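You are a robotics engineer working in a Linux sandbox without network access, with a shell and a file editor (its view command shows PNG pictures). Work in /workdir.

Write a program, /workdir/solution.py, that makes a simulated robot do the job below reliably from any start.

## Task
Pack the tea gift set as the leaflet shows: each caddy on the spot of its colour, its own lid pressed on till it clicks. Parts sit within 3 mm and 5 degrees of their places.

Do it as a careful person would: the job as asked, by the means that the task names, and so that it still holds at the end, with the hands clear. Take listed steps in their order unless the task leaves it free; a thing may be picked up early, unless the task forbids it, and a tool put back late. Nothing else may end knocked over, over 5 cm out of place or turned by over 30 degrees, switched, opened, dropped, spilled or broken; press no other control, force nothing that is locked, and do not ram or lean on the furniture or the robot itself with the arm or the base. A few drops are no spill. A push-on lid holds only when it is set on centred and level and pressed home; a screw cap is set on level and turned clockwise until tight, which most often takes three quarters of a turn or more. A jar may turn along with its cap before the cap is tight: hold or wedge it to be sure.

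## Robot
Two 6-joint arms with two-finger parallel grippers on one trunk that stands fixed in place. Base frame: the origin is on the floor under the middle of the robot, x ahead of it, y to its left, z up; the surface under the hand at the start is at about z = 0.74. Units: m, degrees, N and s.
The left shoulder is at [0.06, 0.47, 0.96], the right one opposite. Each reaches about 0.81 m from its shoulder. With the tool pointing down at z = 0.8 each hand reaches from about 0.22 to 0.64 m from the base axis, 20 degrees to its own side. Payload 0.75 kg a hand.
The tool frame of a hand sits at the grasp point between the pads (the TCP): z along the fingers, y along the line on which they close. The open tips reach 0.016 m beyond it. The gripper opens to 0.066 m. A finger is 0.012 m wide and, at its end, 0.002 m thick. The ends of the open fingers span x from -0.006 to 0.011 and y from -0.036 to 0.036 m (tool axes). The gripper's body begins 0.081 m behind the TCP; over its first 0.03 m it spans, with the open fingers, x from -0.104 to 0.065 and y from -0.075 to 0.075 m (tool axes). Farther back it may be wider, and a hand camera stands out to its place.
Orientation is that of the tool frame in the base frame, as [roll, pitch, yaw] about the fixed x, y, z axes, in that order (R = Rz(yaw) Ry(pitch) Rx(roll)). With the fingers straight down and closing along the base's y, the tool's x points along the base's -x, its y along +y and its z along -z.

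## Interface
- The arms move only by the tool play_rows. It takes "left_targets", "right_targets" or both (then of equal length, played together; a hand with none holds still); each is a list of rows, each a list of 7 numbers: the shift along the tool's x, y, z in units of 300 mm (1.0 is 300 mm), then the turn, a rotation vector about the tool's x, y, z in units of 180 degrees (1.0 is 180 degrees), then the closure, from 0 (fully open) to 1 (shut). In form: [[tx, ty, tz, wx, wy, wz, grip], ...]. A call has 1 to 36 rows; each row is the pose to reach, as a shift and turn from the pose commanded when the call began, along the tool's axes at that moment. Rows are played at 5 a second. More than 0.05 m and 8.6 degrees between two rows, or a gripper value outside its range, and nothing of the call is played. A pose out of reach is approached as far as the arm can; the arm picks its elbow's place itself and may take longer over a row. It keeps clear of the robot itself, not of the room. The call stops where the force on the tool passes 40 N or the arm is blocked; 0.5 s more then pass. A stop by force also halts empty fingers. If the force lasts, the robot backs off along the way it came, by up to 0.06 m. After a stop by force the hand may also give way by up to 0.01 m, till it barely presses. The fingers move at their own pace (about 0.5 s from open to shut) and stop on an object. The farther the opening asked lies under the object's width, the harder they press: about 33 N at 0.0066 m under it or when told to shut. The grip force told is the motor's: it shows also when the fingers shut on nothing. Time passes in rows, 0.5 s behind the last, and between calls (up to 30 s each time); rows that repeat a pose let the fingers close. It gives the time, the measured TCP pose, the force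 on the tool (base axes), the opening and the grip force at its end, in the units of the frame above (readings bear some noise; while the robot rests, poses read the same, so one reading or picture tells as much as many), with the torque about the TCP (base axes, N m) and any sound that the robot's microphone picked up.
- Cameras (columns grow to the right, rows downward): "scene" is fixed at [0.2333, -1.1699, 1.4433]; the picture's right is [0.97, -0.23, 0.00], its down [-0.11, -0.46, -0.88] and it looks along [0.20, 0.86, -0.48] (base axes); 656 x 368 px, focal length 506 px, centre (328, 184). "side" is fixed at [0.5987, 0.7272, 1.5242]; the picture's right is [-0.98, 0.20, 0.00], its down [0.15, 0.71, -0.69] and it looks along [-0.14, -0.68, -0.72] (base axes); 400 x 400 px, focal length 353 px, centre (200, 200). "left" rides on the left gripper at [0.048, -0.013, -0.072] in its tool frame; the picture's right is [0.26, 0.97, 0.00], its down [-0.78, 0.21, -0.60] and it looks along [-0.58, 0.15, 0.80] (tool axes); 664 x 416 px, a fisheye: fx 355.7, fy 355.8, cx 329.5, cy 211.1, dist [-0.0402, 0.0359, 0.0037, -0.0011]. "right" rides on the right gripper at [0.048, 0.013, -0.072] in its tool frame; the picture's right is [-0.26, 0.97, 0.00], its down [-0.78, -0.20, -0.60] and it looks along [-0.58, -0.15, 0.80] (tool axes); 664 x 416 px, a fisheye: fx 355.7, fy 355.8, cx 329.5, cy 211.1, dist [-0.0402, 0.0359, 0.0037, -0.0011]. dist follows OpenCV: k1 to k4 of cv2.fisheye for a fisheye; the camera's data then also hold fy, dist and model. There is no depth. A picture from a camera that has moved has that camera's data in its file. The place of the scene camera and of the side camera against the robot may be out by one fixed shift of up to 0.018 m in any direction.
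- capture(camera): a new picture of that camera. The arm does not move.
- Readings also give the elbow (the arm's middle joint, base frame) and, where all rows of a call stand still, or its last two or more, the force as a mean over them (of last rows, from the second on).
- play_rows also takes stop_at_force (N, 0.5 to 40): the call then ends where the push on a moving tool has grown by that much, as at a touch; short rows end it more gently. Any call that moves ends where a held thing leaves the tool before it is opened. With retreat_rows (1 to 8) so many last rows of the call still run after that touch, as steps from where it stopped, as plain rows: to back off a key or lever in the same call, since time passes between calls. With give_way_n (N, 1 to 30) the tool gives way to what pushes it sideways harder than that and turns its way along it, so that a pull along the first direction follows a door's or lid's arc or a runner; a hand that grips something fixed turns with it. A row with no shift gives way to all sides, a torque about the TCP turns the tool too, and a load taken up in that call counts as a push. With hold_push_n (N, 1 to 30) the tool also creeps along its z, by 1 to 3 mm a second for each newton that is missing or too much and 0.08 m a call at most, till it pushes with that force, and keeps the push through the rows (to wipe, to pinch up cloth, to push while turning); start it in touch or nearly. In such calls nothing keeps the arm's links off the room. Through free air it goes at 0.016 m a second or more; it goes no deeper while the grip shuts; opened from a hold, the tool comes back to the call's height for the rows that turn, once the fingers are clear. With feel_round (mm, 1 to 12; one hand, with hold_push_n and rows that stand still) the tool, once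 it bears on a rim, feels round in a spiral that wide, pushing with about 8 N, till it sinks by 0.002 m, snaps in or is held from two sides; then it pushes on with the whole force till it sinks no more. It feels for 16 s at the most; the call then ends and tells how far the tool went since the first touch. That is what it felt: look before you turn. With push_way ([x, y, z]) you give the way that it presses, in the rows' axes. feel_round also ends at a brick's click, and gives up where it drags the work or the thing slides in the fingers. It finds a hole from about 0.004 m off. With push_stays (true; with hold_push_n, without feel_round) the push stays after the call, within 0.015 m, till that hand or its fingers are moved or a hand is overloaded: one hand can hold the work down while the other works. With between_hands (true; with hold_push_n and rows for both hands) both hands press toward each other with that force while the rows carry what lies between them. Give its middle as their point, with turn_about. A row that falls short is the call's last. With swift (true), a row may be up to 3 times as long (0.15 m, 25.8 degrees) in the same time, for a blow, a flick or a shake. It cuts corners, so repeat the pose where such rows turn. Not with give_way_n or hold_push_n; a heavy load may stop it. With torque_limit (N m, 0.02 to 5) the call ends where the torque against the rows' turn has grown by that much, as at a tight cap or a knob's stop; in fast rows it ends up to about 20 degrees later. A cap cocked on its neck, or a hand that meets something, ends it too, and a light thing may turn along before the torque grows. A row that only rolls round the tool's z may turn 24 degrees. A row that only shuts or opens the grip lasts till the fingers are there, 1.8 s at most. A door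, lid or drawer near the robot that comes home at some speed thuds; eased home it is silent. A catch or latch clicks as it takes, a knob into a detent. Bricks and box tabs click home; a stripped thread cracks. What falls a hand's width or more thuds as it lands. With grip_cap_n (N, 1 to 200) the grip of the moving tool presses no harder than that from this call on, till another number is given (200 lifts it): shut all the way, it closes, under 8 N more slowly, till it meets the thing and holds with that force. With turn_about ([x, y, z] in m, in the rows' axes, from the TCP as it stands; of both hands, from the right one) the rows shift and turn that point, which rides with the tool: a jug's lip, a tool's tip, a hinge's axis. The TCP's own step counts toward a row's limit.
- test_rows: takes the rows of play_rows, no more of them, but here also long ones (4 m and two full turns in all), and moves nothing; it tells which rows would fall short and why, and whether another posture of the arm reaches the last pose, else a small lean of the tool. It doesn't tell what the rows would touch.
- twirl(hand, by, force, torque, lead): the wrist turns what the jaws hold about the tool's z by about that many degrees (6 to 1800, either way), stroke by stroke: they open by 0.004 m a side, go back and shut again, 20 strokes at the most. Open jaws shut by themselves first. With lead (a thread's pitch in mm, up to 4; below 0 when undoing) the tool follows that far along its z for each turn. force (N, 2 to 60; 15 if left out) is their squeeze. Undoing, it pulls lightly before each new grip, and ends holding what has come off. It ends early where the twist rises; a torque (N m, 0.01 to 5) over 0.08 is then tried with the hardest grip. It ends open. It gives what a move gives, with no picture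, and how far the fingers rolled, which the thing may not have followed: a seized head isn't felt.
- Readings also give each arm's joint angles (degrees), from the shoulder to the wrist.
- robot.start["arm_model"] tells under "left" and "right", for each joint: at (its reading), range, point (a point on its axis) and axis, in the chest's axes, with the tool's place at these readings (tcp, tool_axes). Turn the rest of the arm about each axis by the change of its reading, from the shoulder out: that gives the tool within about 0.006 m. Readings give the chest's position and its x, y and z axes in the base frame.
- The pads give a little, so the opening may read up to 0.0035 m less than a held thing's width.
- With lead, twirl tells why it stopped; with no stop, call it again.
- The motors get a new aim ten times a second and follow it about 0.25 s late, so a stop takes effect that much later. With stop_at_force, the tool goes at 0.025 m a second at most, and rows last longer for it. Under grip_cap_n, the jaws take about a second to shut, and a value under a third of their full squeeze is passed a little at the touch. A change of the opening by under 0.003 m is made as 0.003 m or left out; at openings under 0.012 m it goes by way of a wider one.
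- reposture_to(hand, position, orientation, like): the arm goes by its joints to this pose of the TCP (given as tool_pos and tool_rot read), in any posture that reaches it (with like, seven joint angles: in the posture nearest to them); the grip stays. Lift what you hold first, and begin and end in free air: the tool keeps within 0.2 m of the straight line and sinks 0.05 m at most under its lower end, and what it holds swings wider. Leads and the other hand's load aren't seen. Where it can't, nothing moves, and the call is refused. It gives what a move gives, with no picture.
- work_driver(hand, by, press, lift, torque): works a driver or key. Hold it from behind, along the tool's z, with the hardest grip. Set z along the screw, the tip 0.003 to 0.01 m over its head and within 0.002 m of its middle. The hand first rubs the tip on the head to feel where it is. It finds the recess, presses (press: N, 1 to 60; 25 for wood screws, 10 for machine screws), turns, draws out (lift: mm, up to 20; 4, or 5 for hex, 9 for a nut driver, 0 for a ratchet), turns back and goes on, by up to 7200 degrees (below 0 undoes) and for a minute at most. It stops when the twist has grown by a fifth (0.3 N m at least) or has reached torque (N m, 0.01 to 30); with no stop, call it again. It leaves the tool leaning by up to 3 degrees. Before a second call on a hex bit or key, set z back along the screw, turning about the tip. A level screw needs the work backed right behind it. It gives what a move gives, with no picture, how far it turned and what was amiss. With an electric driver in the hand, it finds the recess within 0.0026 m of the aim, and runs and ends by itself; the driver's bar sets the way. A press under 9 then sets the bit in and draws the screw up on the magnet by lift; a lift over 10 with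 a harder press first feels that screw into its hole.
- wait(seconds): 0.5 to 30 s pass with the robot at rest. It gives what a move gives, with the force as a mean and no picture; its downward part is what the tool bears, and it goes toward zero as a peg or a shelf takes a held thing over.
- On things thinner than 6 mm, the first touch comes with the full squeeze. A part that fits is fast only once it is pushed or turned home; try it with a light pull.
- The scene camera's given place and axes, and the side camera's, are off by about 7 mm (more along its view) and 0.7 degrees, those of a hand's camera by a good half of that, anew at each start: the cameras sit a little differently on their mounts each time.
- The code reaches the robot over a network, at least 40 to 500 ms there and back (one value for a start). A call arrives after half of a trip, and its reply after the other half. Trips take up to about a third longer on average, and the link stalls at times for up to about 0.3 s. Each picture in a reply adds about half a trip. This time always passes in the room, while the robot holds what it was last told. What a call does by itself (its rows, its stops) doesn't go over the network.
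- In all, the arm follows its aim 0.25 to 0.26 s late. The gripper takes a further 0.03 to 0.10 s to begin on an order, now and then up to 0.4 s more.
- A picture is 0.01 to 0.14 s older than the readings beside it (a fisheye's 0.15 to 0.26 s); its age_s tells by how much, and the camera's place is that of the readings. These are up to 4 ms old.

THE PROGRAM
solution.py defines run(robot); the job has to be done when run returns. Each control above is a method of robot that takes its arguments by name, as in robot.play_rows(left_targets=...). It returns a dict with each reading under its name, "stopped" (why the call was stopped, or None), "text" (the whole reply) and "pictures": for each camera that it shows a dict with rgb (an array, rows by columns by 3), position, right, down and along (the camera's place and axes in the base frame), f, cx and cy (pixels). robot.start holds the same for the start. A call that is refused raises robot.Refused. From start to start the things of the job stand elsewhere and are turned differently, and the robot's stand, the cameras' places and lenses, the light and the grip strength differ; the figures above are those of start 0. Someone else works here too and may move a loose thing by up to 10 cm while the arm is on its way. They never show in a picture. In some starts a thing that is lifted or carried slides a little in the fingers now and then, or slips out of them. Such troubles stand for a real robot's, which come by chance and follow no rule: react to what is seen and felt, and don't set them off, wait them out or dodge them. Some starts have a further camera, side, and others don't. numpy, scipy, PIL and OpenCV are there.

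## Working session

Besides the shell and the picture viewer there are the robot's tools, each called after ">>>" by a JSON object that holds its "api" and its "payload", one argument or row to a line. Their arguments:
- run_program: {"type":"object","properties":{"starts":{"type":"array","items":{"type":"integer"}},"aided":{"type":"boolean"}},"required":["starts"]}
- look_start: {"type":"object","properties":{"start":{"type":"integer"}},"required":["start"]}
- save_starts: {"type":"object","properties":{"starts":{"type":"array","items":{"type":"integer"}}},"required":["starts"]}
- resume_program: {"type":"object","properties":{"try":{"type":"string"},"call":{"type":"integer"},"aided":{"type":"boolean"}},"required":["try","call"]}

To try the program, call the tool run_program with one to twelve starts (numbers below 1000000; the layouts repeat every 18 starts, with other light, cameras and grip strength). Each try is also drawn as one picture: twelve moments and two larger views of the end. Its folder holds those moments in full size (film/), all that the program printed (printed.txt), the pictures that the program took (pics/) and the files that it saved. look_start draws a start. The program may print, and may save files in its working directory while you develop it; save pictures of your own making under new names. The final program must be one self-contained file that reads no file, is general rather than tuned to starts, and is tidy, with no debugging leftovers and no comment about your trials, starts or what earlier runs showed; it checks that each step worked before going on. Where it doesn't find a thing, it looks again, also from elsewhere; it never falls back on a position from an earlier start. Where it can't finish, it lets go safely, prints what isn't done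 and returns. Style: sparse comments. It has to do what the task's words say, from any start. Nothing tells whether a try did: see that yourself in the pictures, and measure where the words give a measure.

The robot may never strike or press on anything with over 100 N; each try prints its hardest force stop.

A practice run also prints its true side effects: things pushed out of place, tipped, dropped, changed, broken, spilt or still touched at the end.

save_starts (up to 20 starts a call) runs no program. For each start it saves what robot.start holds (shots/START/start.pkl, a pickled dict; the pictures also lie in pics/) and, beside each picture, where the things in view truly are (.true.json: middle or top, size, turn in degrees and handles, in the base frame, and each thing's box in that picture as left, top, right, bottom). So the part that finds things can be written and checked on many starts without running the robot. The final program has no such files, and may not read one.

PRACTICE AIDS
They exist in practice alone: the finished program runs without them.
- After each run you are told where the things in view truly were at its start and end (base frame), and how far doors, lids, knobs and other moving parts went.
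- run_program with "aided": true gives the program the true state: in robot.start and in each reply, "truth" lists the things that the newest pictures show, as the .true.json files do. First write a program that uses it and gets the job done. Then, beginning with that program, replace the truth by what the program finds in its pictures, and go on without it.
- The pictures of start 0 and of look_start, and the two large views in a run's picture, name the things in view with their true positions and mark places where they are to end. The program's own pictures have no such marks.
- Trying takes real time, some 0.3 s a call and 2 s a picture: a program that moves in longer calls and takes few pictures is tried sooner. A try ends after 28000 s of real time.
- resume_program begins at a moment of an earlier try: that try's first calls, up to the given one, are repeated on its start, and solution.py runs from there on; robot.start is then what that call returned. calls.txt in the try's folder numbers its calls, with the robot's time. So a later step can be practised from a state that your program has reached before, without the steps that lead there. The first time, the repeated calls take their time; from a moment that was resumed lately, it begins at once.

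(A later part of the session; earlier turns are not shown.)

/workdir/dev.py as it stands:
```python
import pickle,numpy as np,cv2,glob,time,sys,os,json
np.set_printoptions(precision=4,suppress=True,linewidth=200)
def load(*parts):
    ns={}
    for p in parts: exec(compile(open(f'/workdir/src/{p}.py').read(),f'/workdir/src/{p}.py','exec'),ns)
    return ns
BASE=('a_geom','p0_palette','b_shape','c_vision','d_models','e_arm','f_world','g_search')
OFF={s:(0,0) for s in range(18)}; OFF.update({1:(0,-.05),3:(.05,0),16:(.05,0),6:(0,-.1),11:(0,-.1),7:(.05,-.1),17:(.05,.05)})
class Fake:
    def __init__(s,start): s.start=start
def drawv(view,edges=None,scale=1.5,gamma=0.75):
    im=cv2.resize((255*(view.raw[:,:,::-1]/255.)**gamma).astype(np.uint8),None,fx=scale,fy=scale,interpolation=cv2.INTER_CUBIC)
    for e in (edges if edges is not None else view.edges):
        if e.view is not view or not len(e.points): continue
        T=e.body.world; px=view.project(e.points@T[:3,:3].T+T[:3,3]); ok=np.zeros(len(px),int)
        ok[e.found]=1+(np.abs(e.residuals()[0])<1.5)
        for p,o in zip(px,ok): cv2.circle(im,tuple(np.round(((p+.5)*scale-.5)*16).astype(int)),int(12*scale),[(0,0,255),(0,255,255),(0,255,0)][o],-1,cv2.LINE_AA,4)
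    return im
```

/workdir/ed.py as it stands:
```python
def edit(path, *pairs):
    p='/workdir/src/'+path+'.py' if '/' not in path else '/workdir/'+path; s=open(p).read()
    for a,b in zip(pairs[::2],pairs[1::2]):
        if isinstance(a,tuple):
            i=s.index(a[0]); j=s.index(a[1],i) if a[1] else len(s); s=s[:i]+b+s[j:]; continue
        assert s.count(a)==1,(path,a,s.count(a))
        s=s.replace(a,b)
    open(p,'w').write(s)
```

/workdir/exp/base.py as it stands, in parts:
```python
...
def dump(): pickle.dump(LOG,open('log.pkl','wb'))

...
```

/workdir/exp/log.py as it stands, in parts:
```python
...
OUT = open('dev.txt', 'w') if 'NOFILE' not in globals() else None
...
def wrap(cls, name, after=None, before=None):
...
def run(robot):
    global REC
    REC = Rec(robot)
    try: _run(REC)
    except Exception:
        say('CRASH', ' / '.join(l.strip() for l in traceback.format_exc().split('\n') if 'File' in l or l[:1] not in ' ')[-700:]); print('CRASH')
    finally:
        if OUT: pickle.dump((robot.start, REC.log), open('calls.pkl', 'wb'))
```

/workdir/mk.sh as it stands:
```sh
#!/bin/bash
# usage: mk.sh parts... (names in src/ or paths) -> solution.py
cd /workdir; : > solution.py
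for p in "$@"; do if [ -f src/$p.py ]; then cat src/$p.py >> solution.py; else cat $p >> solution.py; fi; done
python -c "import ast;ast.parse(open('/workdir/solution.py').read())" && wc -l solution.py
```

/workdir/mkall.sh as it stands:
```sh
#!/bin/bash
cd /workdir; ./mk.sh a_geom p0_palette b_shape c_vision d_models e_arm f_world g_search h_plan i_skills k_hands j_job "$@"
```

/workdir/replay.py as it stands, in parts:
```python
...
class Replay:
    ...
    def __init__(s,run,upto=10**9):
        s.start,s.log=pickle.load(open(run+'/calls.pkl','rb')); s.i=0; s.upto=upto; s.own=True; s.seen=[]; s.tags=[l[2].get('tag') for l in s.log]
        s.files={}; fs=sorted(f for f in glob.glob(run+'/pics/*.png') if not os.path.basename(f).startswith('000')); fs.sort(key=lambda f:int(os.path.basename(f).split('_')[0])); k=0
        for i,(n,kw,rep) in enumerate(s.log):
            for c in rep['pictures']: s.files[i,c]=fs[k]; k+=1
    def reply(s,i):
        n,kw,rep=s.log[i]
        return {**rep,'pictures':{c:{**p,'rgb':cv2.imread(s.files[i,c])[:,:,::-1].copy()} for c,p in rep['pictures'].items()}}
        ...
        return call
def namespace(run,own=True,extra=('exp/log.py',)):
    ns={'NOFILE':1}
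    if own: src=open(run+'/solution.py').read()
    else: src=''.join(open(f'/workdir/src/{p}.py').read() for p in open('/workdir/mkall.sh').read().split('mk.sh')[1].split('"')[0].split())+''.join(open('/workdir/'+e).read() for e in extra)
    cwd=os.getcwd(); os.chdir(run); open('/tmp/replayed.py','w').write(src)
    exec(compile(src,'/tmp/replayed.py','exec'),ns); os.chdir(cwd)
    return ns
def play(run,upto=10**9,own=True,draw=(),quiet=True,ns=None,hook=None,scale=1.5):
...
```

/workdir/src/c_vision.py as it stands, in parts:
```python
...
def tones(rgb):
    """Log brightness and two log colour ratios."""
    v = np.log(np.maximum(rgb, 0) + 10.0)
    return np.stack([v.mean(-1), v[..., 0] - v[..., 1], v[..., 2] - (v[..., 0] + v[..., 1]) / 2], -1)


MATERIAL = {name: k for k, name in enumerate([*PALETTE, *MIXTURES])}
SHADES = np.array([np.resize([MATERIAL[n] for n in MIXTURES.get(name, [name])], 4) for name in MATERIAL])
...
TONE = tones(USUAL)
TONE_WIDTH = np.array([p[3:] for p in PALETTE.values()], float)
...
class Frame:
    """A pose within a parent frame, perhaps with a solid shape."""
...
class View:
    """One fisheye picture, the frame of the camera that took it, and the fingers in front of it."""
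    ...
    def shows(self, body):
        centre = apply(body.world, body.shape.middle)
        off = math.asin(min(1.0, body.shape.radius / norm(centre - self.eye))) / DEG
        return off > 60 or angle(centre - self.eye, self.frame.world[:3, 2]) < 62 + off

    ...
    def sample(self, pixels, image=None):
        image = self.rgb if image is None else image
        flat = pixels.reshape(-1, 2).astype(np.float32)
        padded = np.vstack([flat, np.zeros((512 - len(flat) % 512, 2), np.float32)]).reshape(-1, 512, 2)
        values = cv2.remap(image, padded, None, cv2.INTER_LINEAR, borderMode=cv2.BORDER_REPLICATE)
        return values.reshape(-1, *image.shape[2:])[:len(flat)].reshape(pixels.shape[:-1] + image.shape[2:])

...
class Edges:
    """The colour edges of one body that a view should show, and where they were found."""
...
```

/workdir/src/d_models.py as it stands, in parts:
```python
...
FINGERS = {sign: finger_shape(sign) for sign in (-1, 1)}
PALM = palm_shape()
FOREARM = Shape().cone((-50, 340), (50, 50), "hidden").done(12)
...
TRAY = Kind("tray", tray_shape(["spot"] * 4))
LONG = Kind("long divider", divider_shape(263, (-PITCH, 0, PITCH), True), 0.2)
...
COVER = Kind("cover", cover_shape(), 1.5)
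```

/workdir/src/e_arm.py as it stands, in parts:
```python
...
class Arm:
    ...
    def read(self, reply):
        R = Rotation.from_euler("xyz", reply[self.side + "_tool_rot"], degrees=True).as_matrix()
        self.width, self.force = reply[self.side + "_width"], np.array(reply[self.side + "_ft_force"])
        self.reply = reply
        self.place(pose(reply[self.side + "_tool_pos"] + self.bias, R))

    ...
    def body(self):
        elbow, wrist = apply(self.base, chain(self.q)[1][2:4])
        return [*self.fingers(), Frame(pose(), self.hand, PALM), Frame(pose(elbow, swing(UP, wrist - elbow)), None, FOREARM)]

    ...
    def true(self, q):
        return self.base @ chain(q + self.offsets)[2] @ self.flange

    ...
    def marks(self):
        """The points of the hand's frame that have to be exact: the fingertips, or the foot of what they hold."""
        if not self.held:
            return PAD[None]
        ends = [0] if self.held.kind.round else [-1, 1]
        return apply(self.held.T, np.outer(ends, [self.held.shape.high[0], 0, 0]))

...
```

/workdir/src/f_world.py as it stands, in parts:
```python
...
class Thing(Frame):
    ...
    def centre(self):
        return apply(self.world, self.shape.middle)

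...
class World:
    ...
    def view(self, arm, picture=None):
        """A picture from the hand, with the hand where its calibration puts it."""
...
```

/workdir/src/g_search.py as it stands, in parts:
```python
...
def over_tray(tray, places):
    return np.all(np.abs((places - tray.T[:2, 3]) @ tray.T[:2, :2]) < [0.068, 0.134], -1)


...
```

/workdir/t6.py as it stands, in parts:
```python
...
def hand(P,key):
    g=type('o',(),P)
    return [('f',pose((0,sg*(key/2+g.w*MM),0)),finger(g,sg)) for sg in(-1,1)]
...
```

```bash
cd /workdir; grep -E "PICK|SITS|released|TROUBLE|FOUND" runs/019_start33/dev.txt | sed -n '/green caddy/,$p' | cut -c1-150;  grep -A12 -B8 "STOP play" runs/019_start36/dev.txt | cut -c1-150
```

```text
[213 490s] PICK green caddy left lean 20 x -0 cost 0.2 final at [620. 307. 778.] q [-17.  43.  76.   2.  37.  -4.]
[234 529s]  released 80/95 off [-0.4  0.5  0.9  0.2  0.5  0. ] est-true [-0.2  1.4  0.5] tilt 0.6/0
[234 529s] SITS green caddy [0.3 0.2 0.2] est-true [ 0.3  1.  -0.2] tilt 0.2/0
[234 529s] PICK blue caddy left lean 28 x -2 cost 1.1 final at [444. 283. 778.] q [-14.  33.  99. -30.  57. 123.]
[255 567s]  released 53/85 off [0.3 0.9 0.5 0.1 0.6 0. ] est-true [-0.4  0.8  0.2] tilt 0.6/0
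[255 567s] SITS blue caddy [1.1 0.1 0.2] est-true [-0.   0.4 -0.2] tilt 0.2/0
[255 567s] PICK orange caddy right lean 20 x -0 cost 0.3 final at [303. 124. 778.] q [67. 58. 47.  5. 54. -9.]
[273 608s]  released 65/91 off [ 0.2 -0.1  0.4  0.4 -0.1  0. ] est-true [0.2 0.7 0.1] tilt 0.4/0
[273 608s] SITS orange caddy [0.4 0.  0.1] est-true [ 0.2  0.7 -0.3] tilt 0.1/0
[273 608s] PICK black caddy left lean 0 x 4 cost 1.7 relay [379.  82. 749.] at [345. 299. 778.] q [-32.  16. 125.   1.  36.  -3.]
[291 645s]  released 74/86 off [-0.1 -0.8  0.9 -0.2  0.6  0. ] est-true [-0.1  0.   0.5] tilt 0.6/0
[291 645s] PICK black caddy right lean 20 x -0 cost 0.2 final at [379.  81. 778.] q [59. 57. 49.  2. 53.  0.]
[308 684s]  released 65/89 off [ 2.2  2.1  1.7  1.7 -2.9  0. ] est-true [1.7 1.2 1.3] tilt 3.4/0
[308 684s] SITS black caddy [ 0.9 -0.1  0.3] est-true [ 1.1  0.9 -0.4] tilt 0.3/0
[308 684s] PICK green lid left lean 20 x -0 cost 0.2 final at [618. 390. 756.] q [-8. 43. 83. -3. 30.  9.]
[336 733s]  released 45/49 off [-0.9  1.   0.3 -0.4 -0.1  0. ] est-true [-0.8  1.2  0.3] tilt 0.4/0
[336 733s] PICK blue lid left lean 28 x -2 cost 0.5 final at [519. 363. 756.] q [ -2.  43.  87. -30.  58. 119.]
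[355 772s]  released 30/37 off [-1.1  1.3  0.1 -0.6 -0.8  0. ] est-true [-0.3  1.   0.2] tilt 0.7/0
[355 772s] PICK orange lid left lean 41 x -5 cost 1.0 final at [518. 216. 755.] q [-15.  56.  66. -39.  72. 120.]
[384 824s]  released 27/41 off [-1.   0.4 -0.3  1.4 -1.  -0. ] est-true [ 1.  -1.4 -0.2] tilt 1.8/0
[384 824s] PICK black lid left lean 0 x 4 cost 1.6 relay [329.  82. 749.] at [340. 396. 756.] q [-15.  16. 135.   2.  25.  -2.]
[402 858s]  released 54/56 off [-0.6 -0.8  0.4  0.  -0.3 -0. ] 
[402 858s] PICK black lid right lean 10 x 2 cost 0.1 final at [328.  81. 756.] q [64. 62. 43.  1. 63.  5.]
[426 906s]  released 31/40 off [-0.9 -0.1  0.4  0.3 -0.1 -0. ] 
[426 906s] PICK cup left lean 47 x -6 cost 1.2 final at [439. 192. 773.] q [-20.  49.  77. -40.  79. 130.]
[429 921s] TROUBLE something has moved
[435 938s] FOUND [('cup', 510, 164, 0)] missing [] 1s
[435 938s] PICK cup left lean 28 x -2 cost 0.5 final at [510. 164. 772.] q [-30.  35.  94. -28.  26.  52.]
[451 970s]  released 141/156 off [-0.8 -0.   0.4  0.   0.   0. ] est-true [ 0.2 -0.  -0.2] tilt 0.0/0
[451 970s] SITS cup [0.6 0.1 0. ] est-true [ 0.4 -0.2 -0.5] tilt 0.0/0
[451 970s] PICK cup left lean 20 x -0 cost 0.2 final at [599. 192. 773.] q [-27.  47.  68.   0.  41.   2.]
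[473 1007s]  released 132/143 off [-0.9  0.6  0.2  0.  -0.1 -0. ] est-true [ 0.1  0.6 -0.4] tilt 0.1/0
[473 1007s] SITS cup [1.  0.1 0. ] est-true [ 0.1  0.5 -0.5] tilt 0.0/0
[473 1007s] PICK cup left lean 10 x 2 cost 0.1 final at [359. 192. 772.] q [-44.  21. 116.   1.  29.   1.]
[491 1040s]  released 115/118 off [-0.3 -0.1  0.3 -0.1  0.  -0. ] est-true [-0.3  0.9 -0.3] tilt 0.1/0
[491 1040s] SITS cup [0.3 0.1 0. ] est-true [-0.3  0.9 -0.5] tilt 0.0/0
[491 1040s] PICK cup left lean 41 x -5 cost 2.4 relay [ 379. -118.  749.] at [595. 472. 764.] q [ 18.  64.  52. -43.  82. -42.]
[517 1090s]  released 154/183 off [ 1.8 -1.1  0.6  0.   0.1 -0. ] est-true [-0.1  1.  -0.1] tilt 0.1/0
[517 1090s] PICK cup right lean 10 x 2 cost 0.3 final at [ 381. -119.  773.] q [47. 32. 96.  2. 41.  3.]
[535 1130s]  released 103/118 off [-0.1 -0.6  0.  -0.2 -0.2 -0. ] est-true [ 0.8  0.4 -0.6] tilt 0.3/0
[535 1130s] SITS cup [0.6 0.  0. ] est-true [ 0.8  0.5 -0.6] tilt 0.0/0
[535 1130s] PICK cover right lean 31 x -2 cost 0.6 final at [ 578. -367.  802.] q [ 20.  30.  92. -35.  41.  45.]
[569 1186s]  released 286/313 off [-0.6 -0.3  0.2 -0.1  0.   0.1] est-true [ 0.4  0.7 -0.8] tilt 0.1/0
[569 1186s] SITS cover [0.7 0.2 0.1] est-true [ 0.4  0.7 -0.9] tilt 0.0/0
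[444 885s]  released 130/143 off [ 0.5 -0.9  0.   0.1 -0.2  0. ] est-true [ 0.4  0.1 -0.6] tilt 0.2/0
[444 885s] SITS cup [1. 0. 0.] est-true [ 0.3  0.  -0.6] tilt 0.0/0
[444 885s] PICK cup left lean 10 x 2 cost 0.2 final at [310. 416. 773.] q [ -19.    7.  140.   14.   36. -120.]
[446 894s]  watch 107/116 moved [ 0.   0.3 -0.3  0.5  0.4 -0. ] est-true [-0.   0.7 -0.4] tilt 0.2/0
[448 895s]  watch 135/144 moved [-0.2 -0.2  0.2  0.1 -0.1  0. ] est-true [-0.3  0.4 -0.3] tilt 0.3/0
[449 897s]   settle 1 [0.5 0. ] [ 0.1 -0.1  0.3]
[450 899s]   jaws 41 -> 48.3 32.5 [ 0.2  0.2  0.   0.1 -0.1  0.1]
[452 900s]  hold 120/141 moved [-0.4  0.1  0.  -0.1 -0.2  0. ] w 48.3 est-true [0.2 0.8 0.4] tilt 0.4/0
[453 904s] STOP play_rows stopped in row 8 (left hand): the held thing left the tool; the commanded pose is now the measured one
[453 904s] TEXT stopped in row 8 (left hand): the held thing left the tool; the commanded pose is now the measured one
[453 904s] TROUBLE the left arm was stopped on its way
[460 915s] FOUND [('cup', 368, 386, 88)] missing [] 1s
[460 915s] PICK cup left lean 41 x -5 cost 2.4 relay [461. 387. 749.] at [368. 386. 773.] q [-22.  49.  83.   8.  94.  -5.]
[462 921s]  watch 120/156 moved [-0.3 -0.2 -0.2 -0.1 -1.4 -0.1] est-true [-0.1  0.8  0.4] tilt 86.8/87
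[464 922s]  watch 129/161 moved [ 0.1 -0.2  0.2  0.3 -0.1  0.2] est-true [-0.   0.6  0.7] tilt 86.9/87
[465 925s]   settle 1 [0.7 0. ] [-0.   0.1 -0.3]
[466 926s]   jaws 41 -> 47.3 32.4 [ 0.1  0.1  0.1  0.1 -0.4  0.3]
[468 928s]  hold 102/143 moved [ 0.5  0.   0.5 -0.  -0.4  0. ] w 47.3 est-true [-0.3  0.6  0.6] tilt 86.4/86
[471 938s]  hold 104/140 moved [ 0.  -0.  -0.1  0.  -0.  -0. ] w 47.3 est-true [-0.  -0.   0.9] tilt 0.0/0
[472 940s]   settle 1 [ 1.  -1.4] [-0.   0.2  0.1]
[473 940s]  hold 114/141 moved [-0.   0.  -0.1 -0.  -0.1  0. ] w 47.3 est-true [-0.2 -0.3  0.2] tilt 0.1/0
```

```bash
cd /workdir; export OMP_NUM_THREADS=1; cat > t30.py <<'E'
"""python t30.py run first last: per-move log"""
from replay import *
run=sys.argv[1]; a,b=int(sys.argv[2]),int(sys.argv[3])
ns=namespace(run); np.set_printoptions(precision=2,suppress=True,linewidth=220)
A=ns['Arm']; f=A.follow
def follow(self,path,free=True,hold=2):
    q0=self.q.copy(); T0=self.hand.T.copy(); lag=self.lag.copy()
    r=f(self,path,free,hold); i=ns['POS'].i
    if a<=i<=b:
        T=self.true(path[-1]); m=self.marks()
        off=(ns['apply'](self.hand.T,m)-ns['apply'](T,m))*1e3
        print(i,self.side[0],len(path),'want',np.degrees(path[-1]-q0),'miss',np.degrees(self.q-path[-1]),'marks',off.round(1).tolist(),'lag2/3',np.degrees(lag[:,1:3]).ravel())
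    return r
A.follow=follow
play(run,b,ns=ns)
E
python t30.py runs/019_start36 58 79 & python t30.py runs/019_start33 92 131 > /tmp/o2; wait; cat /tmp/o2
```

```text
58 r 29 want [  -6.13   34.07  -70.17   63.9    38.23 -134.68] miss [ 0.11 -0.1   0.09 -0.17  0.15 -0.24] marks [[-0.4, 0.1, 0.6], [-2.3, 0.1, -0.4]] lag2/3 [2.12 0.85 0.31 0.14]
59 l 15 want [-49.36  40.75 -22.46  13.22 -52.79 -32.41] miss [-0.23  0.26 -0.41  0.12  0.32 -0.25] marks [[-0.6, -2.0, -0.4]] lag2/3 [1.97 1.24 0.14 0.03]
61 r 1 want [-0.03  0.79 -0.18 -0.02 -0.57  0.11] miss [ 0.02 -0.26  0.6   0.12 -0.41 -0.09] marks [[-0.7, 0.1, -0.4], [-0.2, 0.1, 0.0]] lag2/3 [2.1  0.89 0.26 0.16]
63 r 4 want [-0.03  1.05  0.48  0.3  -1.39 -0.73] miss [-0.01 -0.34  0.38  0.4   0.09  0.07] marks [[-1.8, 0.5, 1.5], [-1.2, 0.5, 2.6]] lag2/3 [2.05 1.14 0.13 0.26]
65 r 3 want [ 0.   -2.17 -2.48 -0.83  4.2   2.15] miss [-0.01  0.2  -0.36 -0.05  0.13 -0.2 ] marks [[1.0, 0.1, -0.2], [-0.0, 0.1, -0.3]] lag2/3 [2.05 1.14 0.13 0.26]
66 l 15 want [ 49.55 -41.92  23.91 -13.59  52.54  33.05] miss [ 0.16 -0.36  0.29 -0.26  0.06  0.42] marks [[-1.8, -0.2, 0.1]] lag2/3 [ 2.02  1.03  0.27 -0.05]
67 r 3 want [-1.15 -1.24  7.03  5.36 -6.45 -5.67] miss [ 0.1  -0.14  0.32 -0.05  0.05  0.16] marks [[-1.8, 0.0, -0.2], [-1.8, 0.0, -0.9]] lag2/3 [2.05 1.14 0.13 0.26]
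68 l 14 want [-42.35  45.34 -19.53 -24.45 -66.75  15.8 ] miss [ 0.06  0.18 -0.47  0.61  0.15 -0.57] marks [[2.1, -0.7, 0.9]] lag2/3 [1.84 1.09 0.2  0.09]
70 r 1 want [-0.16  0.58  0.61  0.66 -1.39 -1.05] miss [-0.03  0.24 -0.13  0.31  0.22 -0.56] marks [[-0.1, 0.4, -1.7], [-2.4, 0.4, -1.2]] lag2/3 [1.98 1.2  0.1  0.42]
71 r 1 want [ 0.    0.    0.   -0.22 -0.22  0.5 ] miss [ 0.    0.06 -0.07  0.22  0.22 -0.32] marks [[-0.4, 0.5, -0.2], [-1.9, 0.5, 0.3]] lag2/3 [2.02 1.18 0.22 0.35]
72 r 1 want [ 0.02 -0.3   0.2  -0.31 -0.22  0.38] miss [-0.05  0.11  0.29  0.08 -0.26 -0.09] marks [[-0.4, -0.8, -2.6], [0.1, -0.8, -2.9]] lag2/3 [2.02 1.18 0.22 0.35]
73 r 1 want [ 0.05 -0.11 -0.29 -0.08  0.26  0.09] miss [-0.04  0.12 -0.33 -0.09  0.22  0.36] marks [[0.2, -0.2, 0.5], [1.1, -0.2, 0.3]] lag2/3 [2.08 1.24 0.25 0.5 ]
74 r 1 want [ 0.    0.    0.    0.12  0.11 -0.22] miss [-0.01 -0.06  0.09  0.33 -0.21 -0.09] marks [[0.0, 1.0, 0.2], [0.6, 1.0, 1.7]] lag2/3 [2.14 1.07 0.27 0.43]
75 r 1 want [ 0.05 -0.05  0.24 -0.35 -0.12 -0.05] miss [-0.04 -0.11  0.22  0.21 -0.07 -0.19] marks [[-0.2, -0.0, -0.0], [-0.4, -0.0, 0.6]] lag2/3 [2.14 1.07 0.27 0.43]
77 r 4 want [ 0.01  1.18  0.07  0.36 -1.06 -0.74] miss [ 0.02 -0.02 -0.06 -0.1   0.27  0.11] marks [[-0.6, -0.3, 0.4], [-1.0, -0.3, -0.2]] lag2/3 [2.08 1.11 0.25 0.54]
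79 r 7 want [-0.03  2.32  1.11 -0.83 -2.48 -1.65] miss [ 0.17 -0.63 -0.35  1.07  0.18  0.27] marks [[-0.4, 6.5, 8.3], [1.0, 6.6, 14.4]] lag2/3 [2.08 1.11 0.25 0.54]
92 r 26 want [  -2.01   35.42  -72.08   38.6    39.59 -112.41] miss [-0.   -0.49  0.34 -0.18 -0.52 -0.05] marks [[2.3, 0.5, 4.2], [1.9, 0.5, 3.2]] lag2/3 [2.09 0.75 0.49 0.03]
93 l 16 want [-55.1   43.66 -23.37  37.31 -50.65 -46.66] miss [-0.07  0.05  0.1  -0.    0.23 -0.53] marks [[-0.9, 0.8, -1.5]] lag2/3 [1.74 0.94 0.33 0.3 ]
95 r 1 want [-0.02  0.63  0.54  0.37 -0.57 -0.28] miss [-0.02  0.34  0.3  -0.08 -0.09  0.08] marks [[-1.0, -1.6, -6.6], [-1.5, -1.6, -4.8]] lag2/3 [1.99 0.92 0.24 0.1 ]
96 r 1 want [ 0.02 -0.34 -0.3   0.08  0.09 -0.08] miss [-0.02  0.02 -0.38  0.01  0.41 -0.21] marks [[-0.7, -0.0, 1.8], [0.6, -0.0, 1.8]] lag2/3 [2.05 0.98 0.41 0.25]
97 r 1 want [ 0.02 -0.02  0.38 -0.01 -0.41  0.21] miss [-0.02 -0.02  0.98  0.05 -0.46 -0.07] marks [[-1.7, -1.8, -6.1], [-2.1, -1.8, -4.8]] lag2/3 [2.06 0.8  0.41 0.18]
98 r 1 want [ 0.02  0.02 -0.98 -0.05  0.46  0.07] miss [-0.03 -0.02 -0.35  0.04 -0.09  0.04] marks [[2.1, 1.0, 3.2], [1.6, 1.0, 1.8]] lag2/3 [2.06 0.9  0.41 0.43]
99 r 1 want [ 0.03  0.02  0.35 -0.04  0.09 -0.04] miss [-0.03  0.03 -0.55 -0.13  0.57  0.24] marks [[0.6, -0.4, 2.1], [0.3, -0.4, 2.6]] lag2/3 [2.06 0.72 0.41 0.36]
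100 r 1 want [ 0.03 -0.03  0.55  0.13 -0.57 -0.24] miss [-0.02 -0.02  0.14 -0.04  0.17  0.31] marks [[-0.2, -1.0, -1.3], [-1.4, -1.0, -0.5]] lag2/3 [2.06 0.62 0.41 0.11]
101 r 1 want [ 0.    0.    0.    0.1  -0.31 -0.38] miss [-0.02  0.13 -0.94 -0.01  0.61  0.11] marks [[1.0, 0.9, 4.2], [1.3, 0.9, 3.5]] lag2/3 [2.06 0.65 0.41 0.18]
103 r 1 want [ 0.03 -0.07  0.9  -0.06 -0.59 -0.05] miss [-0.04  0.07 -0.67 -0.15  0.59  0.13] marks [[0.8, -0.4, 2.5], [0.9, -0.4, 2.8]] lag2/3 [2.06 0.65 0.41 0.18]
104 r 1 want [ 0.04 -0.07  0.67  0.15 -0.59 -0.13] miss [-0.04  0.06 -0.7  -0.04  0.6   0.02] marks [[0.4, 0.0, 3.1], [1.0, 0.0, 3.0]] lag2/3 [ 2.1   0.55  0.43 -0.07]
105 r 1 want [ 0.04 -0.06  0.7   0.04 -0.6  -0.02] miss [-0.04 -0.03 -0.52  0.    0.38 -0.03] marks [[0.7, 0.3, 3.5], [1.2, 0.3, 3.0]] lag2/3 [ 2.12  0.45  0.44 -0.32]
106 r 1 want [ 0.04  0.03  0.52 -0.   -0.38  0.03] miss [-0.01  0.08  0.8  -0.01 -0.86 -0.24] marks [[0.1, -0.7, -5.3], [-0.1, -0.7, -5.0]] lag2/3 [ 2.11  0.35  0.43 -0.57]
107 r 1 want [ 0.01 -0.08 -0.8   0.01  0.86  0.24] miss [-0.02  0.04 -0.77 -0.11  0.23  0.08] marks [[2.3, 1.0, 4.5], [2.3, 1.0, 3.5]] lag2/3 [ 2.11  0.45  0.43 -0.32]
108 r 1 want [ 0.02 -0.04  0.77  0.11 -0.23 -0.08] miss [-0.02  0.03  1.21  0.18 -1.16 -0.42] marks [[-0.7, -0.5, -6.4], [-0.7, -0.5, -6.6]] lag2/3 [ 2.13  0.2   0.44 -0.42]
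109 r 1 want [ 0.02 -0.03 -1.21 -0.18  1.16  0.42] miss [-0.03 -0.32  0.14 -0.05 -0.28 -0.11] marks [[1.6, 0.4, 3.5], [1.5, 0.4, 2.5]] lag2/3 [ 2.13  0.3   0.44 -0.17]
111 r 1 want [-0.1  -0.05  0.69  0.45 -0.3  -0.25] miss [ 0.08  0.21  0.   -0.26 -0.   -0.  ] marks [[-0.8, -0.6, -3.5], [-0.3, -0.6, -2.0]] lag2/3 [ 2.13  0.37  0.44 -0.14]
112 r 1 want [-0.08 -0.21 -0.    0.26  0.    0.  ] miss [-0.08 -0.44  0.86  0.13 -0.61 -0.07] marks [[0.8, -0.6, 0.7], [-0.1, -0.6, -0.1]] lag2/3 [ 2.13  0.37  0.44 -0.14]
113 r 1 want [ 0.    0.    0.    0.17 -0.02 -0.26] miss [ 0.01  0.22  0.09  0.04 -0.21  0.01] marks [[-0.1, -0.0, -2.9], [-0.4, -0.0, -2.7]] lag2/3 [ 1.91  0.37  0.35 -0.14]
114 r 1 want [ 0.07  0.21 -0.95 -0.33  0.84  0.32] miss [-0.05 -0.13  1.03  0.17 -0.89 -0.3 ] marks [[-0.2, -0.7, -3.6], [-0.5, -0.7, -4.0]] lag2/3 [ 1.91  0.37  0.35 -0.14]
115 r 1 want [ 0.05  0.13 -1.03 -0.17  0.89  0.3 ] miss [-0.05  0.15  0.45 -0.01 -0.45 -0.04] marks [[0.3, -1.0, -4.4], [-0.3, -1.0, -3.8]] lag2/3 [ 1.88  0.62  0.29 -0.04]
116 r 1 want [ 0.05 -0.15 -0.45  0.01  0.45  0.04] miss [-0.05  0.02 -0.08 -0.06  0.03  0.17] marks [[1.2, -0.5, 0.0], [0.3, -0.5, 0.2]] lag2/3 [1.91 0.85 0.36 0.05]
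117 r 1 want [ 0.    0.    0.    0.21  0.06 -0.22] miss [-0.   -0.04 -0.1  -0.12  0.58 -0.23] marks [[-2.5, -1.3, -0.5], [-0.6, -1.3, 1.0]] lag2/3 [1.92 0.81 0.37 0.03]
119 r 4 want [ 0.    1.65 -0.55  0.11 -1.05 -0.35] miss [-0.04 -0.42 -0.78  0.19  0.31  0.15] marks [[3.1, 2.6, 11.2], [2.6, 2.6, 8.0]] lag2/3 [1.92 0.81 0.37 0.03]
121 r 3 want [-0.01 -2.64 -1.52 -0.39  3.96  1.33] miss [-0.04  0.46 -0.86  0.06  0.2   0.06] marks [[1.6, 0.9, 0.5], [1.4, 0.9, -0.3]] lag2/3 [1.92 0.81 0.37 0.03]
122 l 16 want [ 55.13 -44.27  23.95 -37.69  50.84  47.44] miss [ 0.09 -0.07 -0.28  0.01 -0.02  0.05] marks [[1.3, 0.4, 1.7]] lag2/3 [1.75 0.99 0.36 0.32]
123 r 3 want [-0.03 -0.01  4.72  0.62 -4.35 -1.21] miss [ 0.05  0.39 -0.63  0.    0.34  0.45] marks [[0.6, 0.8, -0.8], [-0.6, 0.8, -0.7]] lag2/3 [1.92 0.81 0.37 0.03]
124 l 17 want [-55.83  47.8  -22.57  52.1  -55.65 -69.77] miss [-0.05 -0.09  0.1  -0.49  0.25  0.34] marks [[-1.0, 0.9, -0.4]] lag2/3 [1.71 0.94 0.34 0.18]
126 r 1 want [-0.06 -0.02  1.24  0.14 -1.26 -0.82] miss [ 0.09  0.08 -0.38  0.05  0.13  0.2 ] marks [[0.2, 1.5, 1.8], [-0.1, 1.5, 1.1]] lag2/3 [ 1.92  0.71  0.37 -0.22]
127 r 1 want [ 0.    0.    0.   -0.34  0.21  0.05] miss [-0.04  0.13  0.16  0.03 -0.25 -0.06] marks [[0.4, -0.4, -2.2], [0.1, -0.4, -2.1]] lag2/3 [ 1.92  0.63  0.37 -0.41]
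129 r 3 want [ 0.05  0.76  0.7   0.16 -1.41 -0.43] miss [ 0.04 -0.21  0.9   0.06 -0.73 -0.24] marks [[-0.8, -0.2, -2.4], [-0.7, -0.2, -2.5]] lag2/3 [ 1.92  0.63  0.37 -0.41]
131 r 6 want [-0.26  1.97  1.53 -0.14 -2.64 -1.53] miss [ 0.11 -0.69 -0.08  0.91  0.01  0.12] marks [[0.4, 5.5, 12.2], [-0.6, 5.4, 6.9]] lag2/3 [ 1.92  0.63  0.37 -0.41]
```

```bash
cd /workdir; export OMP_NUM_THREADS=1; time python replay.py runs/019_start28 104,139,195,219
```

```text
real	1m46.521s
user	1m43.783s
sys	0m2.279s
```

View /workdir/v/r.png

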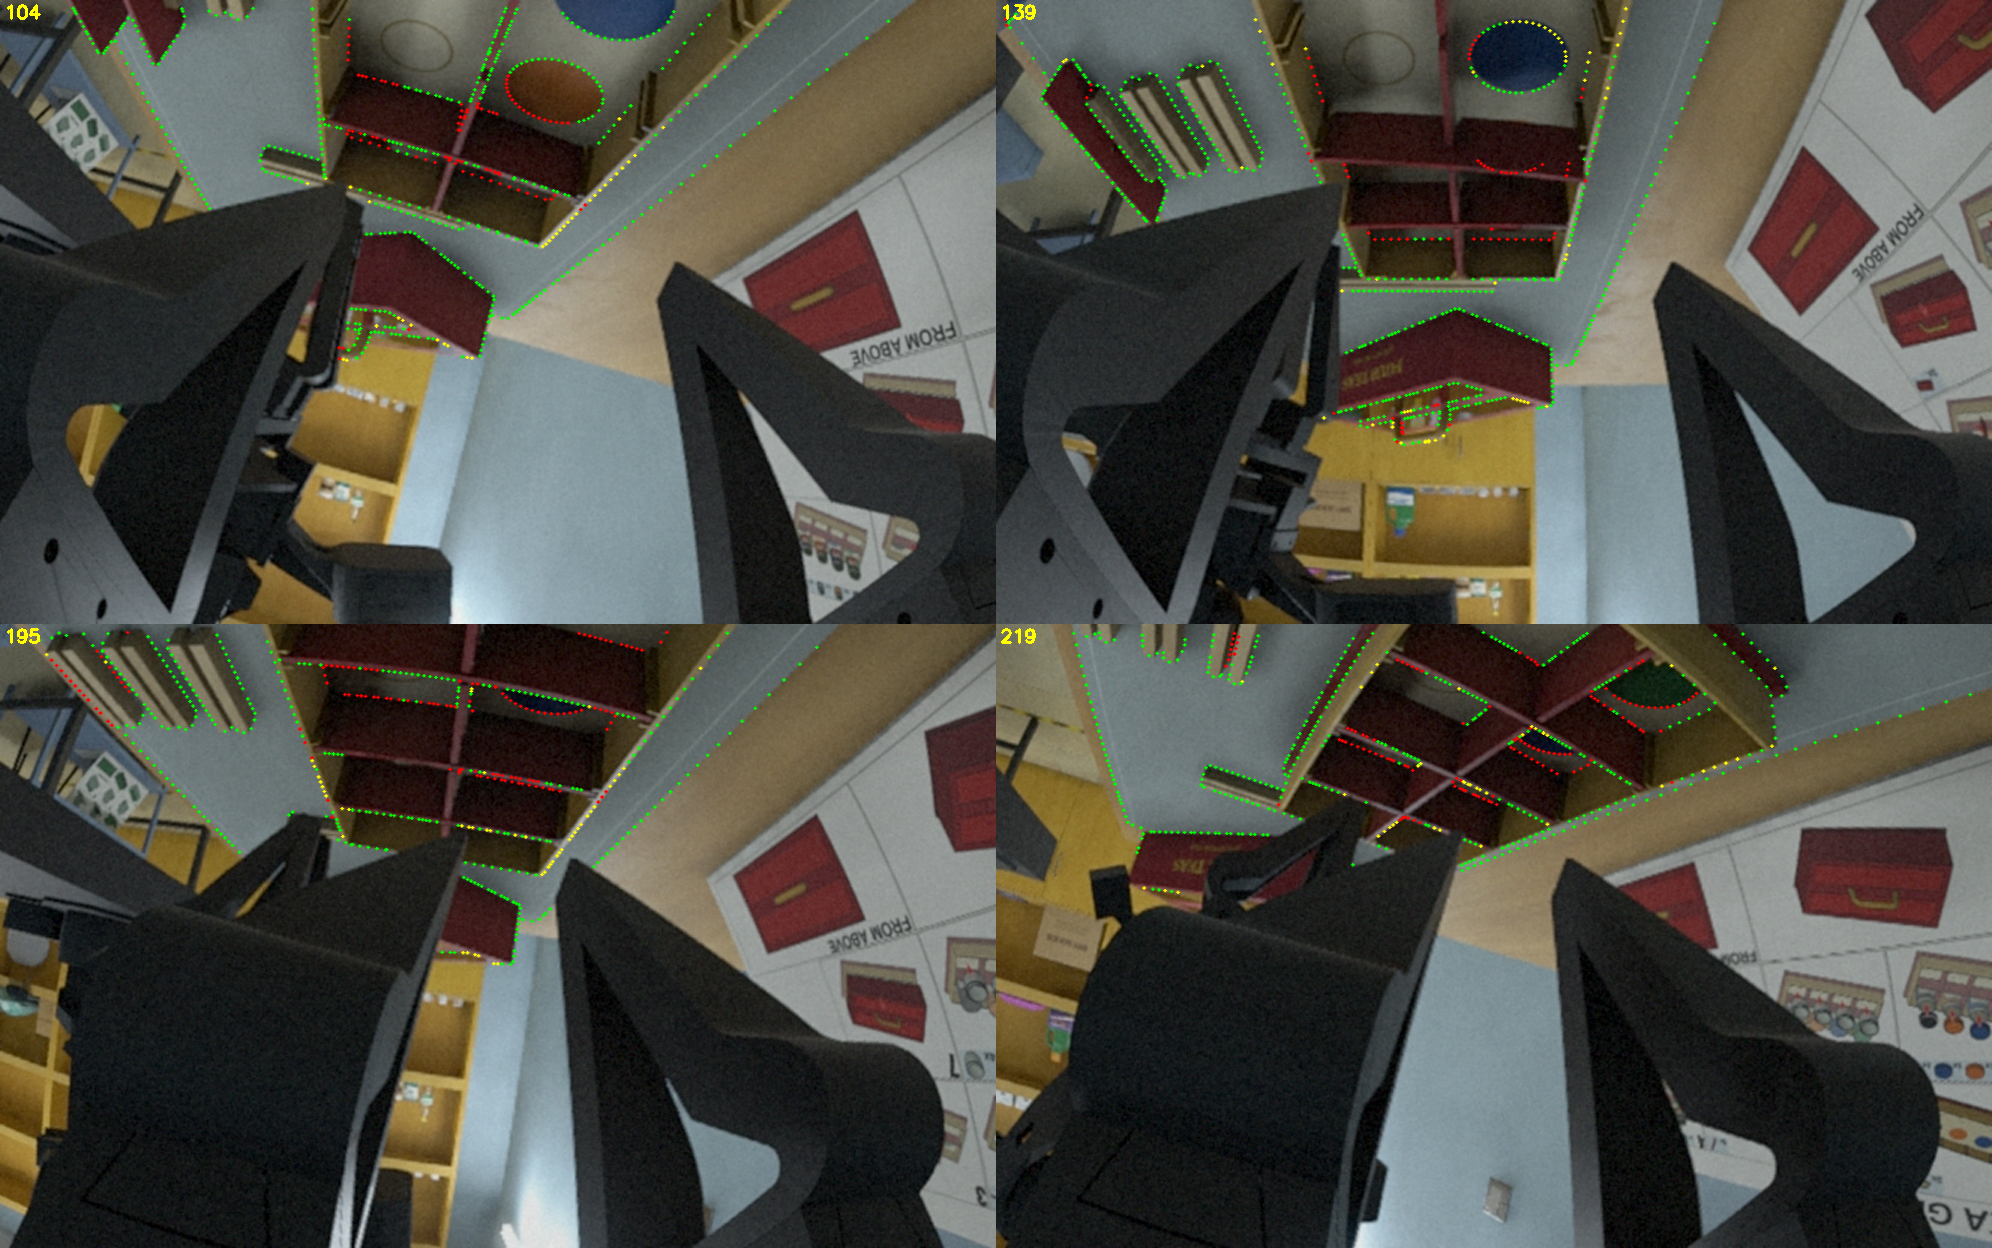

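```bash
cd /workdir; export OMP_NUM_THREADS=1; cat >> exp/log.py <<'E'
SNAPS = []
def kind_key(th):
    return next((k for k, v in globals().items() if v is th.kind), None) or next(f'{n}[{k!r}]' if n != 'HOLDERS' else f'HOLDERS[{"LONG" if k is LONG else "SHORT"}]' for n in ('CADDIES', 'CLOSED', 'LIDS', 'HOLDERS') for k, v in globals()[n].items() if v is th.kind)
def snap(w, b, r, view):
    if not hasattr(view, 'call'): return
    held = [a.held for a in w.arms]
    SNAPS.append(dict(call=view.call, now=POS.i if 'POS' in globals() else len(REC.log), side=view.arm.side, gain=view.gain, camera=view.frame.T, hand=view.frame.parent.T, fingers=[f.T for f in view.fingers],
                      other=[f.world for f in w.other(view.arm).body()], things=[(kind_key(t), t.world, t.expected, t.matched, t in held, t.packed, t.lost) for t in w.surroundings + w.things]))
wrap(World, 'learn', after=snap)
wrap(World, 'view', after=lambda w, b, r, *a: setattr(r, 'call', POS.i if 'POS' in globals() else len(REC.log)))
E
python - <<'E'
from ed import edit
edit('exp/log.py',"        if OUT: pickle.dump((robot.start, REC.log), open('calls.pkl', 'wb'))\n","        if OUT: pickle.dump((robot.start, REC.log), open('calls.pkl', 'wb')); pickle.dump(SNAPS, open('snaps.pkl', 'wb'))\n")
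E
cat > t31.py <<'E'
from replay import *
run=sys.argv[1]; ns=namespace(run)
src=open('exp/log.py').read(); exec(src[src.index('SNAPS = []'):],ns)
play(run,ns=ns); pickle.dump(ns['SNAPS'],open(run+'/snaps.pkl','wb')); print(run,len(ns['SNAPS']))
E
(python t31.py runs/019_start28; python t31.py runs/019_start36) & python t31.py runs/019_start33; wait
```

```text
runs/019_start28 196
runs/019_start33 203
runs/019_start36 192
```

```bash
cd /workdir; export OMP_NUM_THREADS=1; cat > snaps.py <<'E'
"""Rebuilds fitted views from a run's snaps.pkl with the current src."""
from replay import *
from dev import *
NS=load(*BASE,'h_plan','i_skills','k_hands'); globals().update(NS)
class A: pass
def snaps(run,calls=None,skip=1):
    R=Replay(run); S={}
    for s in pickle.load(open(run+'/snaps.pkl','rb')): S[s['call']]=s
    for c in sorted(S)[::skip]:
        s=S[c]
        if calls is not None and c not in calls or c==0: continue
        hand=Frame(s['hand']); v=View(R.reply(c-1)['pictures'][s['side']],Frame(s['camera'],hand),[Frame(T,hand,FINGERS[g]) for T,g in zip(s['fingers'],(-1,1))],s['gain'])
        things=[]
        for k,T,e,m,held,packed,lost in s['things']:
            t=Thing(eval(k),T); t.expected,t.matched,t.held,t.packed,t.lost=e,m,held,packed,lost
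            if not lost: things.append(t)
        other=[Frame(T,None,sh) for T,sh in zip(s['other'],(FINGERS[-1],FINGERS[1],PALM,FOREARM))]
        v.things=things; v.scene=[b for b in things+other if v.shows(b)]; v.call=c; v.truth=R.log[c-1][2].get('truth'); v.tag=R.log[c-1][2]['tag']
        yield v
E
cat > t32.py <<'E'
from snaps import *
from collections import defaultdict
N={v:k for k,v in MATERIAL.items()}
D=defaultdict(list)
for run in sorted(glob.glob('runs/019*')):
  for v in snaps(run,skip=2):
    if v.call<50: continue
    tray=[t for t in v.things if t.kind is TRAY][0]
    for t in v.scene:
        if not isinstance(t,Thing) or t.expected<15: continue
        if not over_tray(tray,t.centre[:2]) or t.kind is COVER: continue
        e=Edges(v,t,v.scene,4); ok=e.found&(np.abs(e.offsets)<1.5)
        for k in range(len(ok)):
            a,b=e.sides[k]; c=[v.sample((e.pixels[k]+s*2.5*e.normals[k])[None])[0] for s in (-1,1)]; own=e.own[k]
            if (not own[0],a)>(not own[1],b): a,b=b,a; c=c[::-1]; own=own[::-1]
            D[t.kind.family,N[a],N[b],bool(own[1])].append((ok[k],*c[0],*c[1]))
pickle.dump(dict(D),open('/tmp/sides.pkl','wb'))
np.set_printoptions(precision=2,suppress=True,linewidth=200)
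for k,x in sorted(D.items()):
    x=np.array(x)
    if len(x)>250 and x[:,0].mean()<.85:
        bad=x[x[:,0]==0]; print(k,len(x),round(x[:,0].mean(),2),'bad',np.median(bad[:,1:4],0).round(),np.median(bad[:,4:],0).round(),np.median((tones(bad[:,1:4])-TONE[SHADES[MATERIAL[k[1]]][0]])/TONE_WIDTH[SHADES[MATERIAL[k[1]]][0]],0),np.median((tones(bad[:,4:])-TONE[SHADES[MATERIAL[k[2]]][0]])/TONE_WIDTH[SHADES[MATERIAL[k[2]]][0]],0))
E
time python t32.py
```

```text
('caddy', 'blue', 'any', False) 408 0.72 bad [88. 84. 99.] [134. 111.  75.] [ 1.27  2.65 -2.52] [ 0.01  0.01 -0.01]
('caddy', 'blue', 'tin', True) 371 0.82 bad [41. 42. 63.] [69. 63. 58.] [-0.75  2.51 -2.87] [-0.73  0.24  0.03]
('caddy', 'orange', 'any', False) 347 0.63 bad [155.  98.  76.] [137.  93.  66.] [ 0.88 -2.21  2.19] [ 0.    0.03 -0.04]
('caddy', 'orange', 'tin', True) 323 0.59 bad [108.  61.  36.] [92. 62. 42.] [-0.81 -2.05  2.26] [-0.69  2.72 -2.21]
('cup', 'china', 'stripe', True) 631 0.82 bad [63. 54. 54.] [41. 28. 34.] [-2.36  2.73 -1.04] [-2.06  3.33 -1.35]
('cup', 'rim', 'bowl', True) 713 0.84 bad [104. 108. 108.] [89. 92. 89.] [-1.65 -0.43 -0.15] [ 0.31  0.01 -0.07]
('long divider', 'red', 'blue side', False) 458 0.81 bad [79. 26. 27.] [25. 11. 20.] [-0.03  0.21  0.37] [-3.05  5.36 -3.66]
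('short divider', 'red', 'cream', False) 4808 0.75 bad [42. 21. 19.] [34. 24. 18.] [-0.68 -1.59  0.81] [-4.85  2.05 -1.06]
('short divider', 'red', 'gold', False) 941 0.8 bad [64. 27. 26.] [39. 20. 12.] [-0.15 -1.11  0.9 ] [-2.87  1.02  2.09]
('tray', 'cream', 'gold', True) 3295 0.73 bad [46. 37. 24.] [93. 73. 38.] [-4.04  1.76 -1.94] [-0.23 -0.22  1.03]
('tray', 'gold', 'any', False) 821 0.8 bad [94. 69. 31.] [122.  98.  71.] [-0.48  0.26  0.41] [ 0.    0.02 -0.05]
('tray', 'gold', 'mat', False) 2520 0.83 bad [133. 103.  52.] [113. 110. 101.] [ 0.53 -0.28  0.95] [ 0.17  0.79 -1.21]
real	0m21.535s
user	0m21.043s
sys	0m0.376s
```

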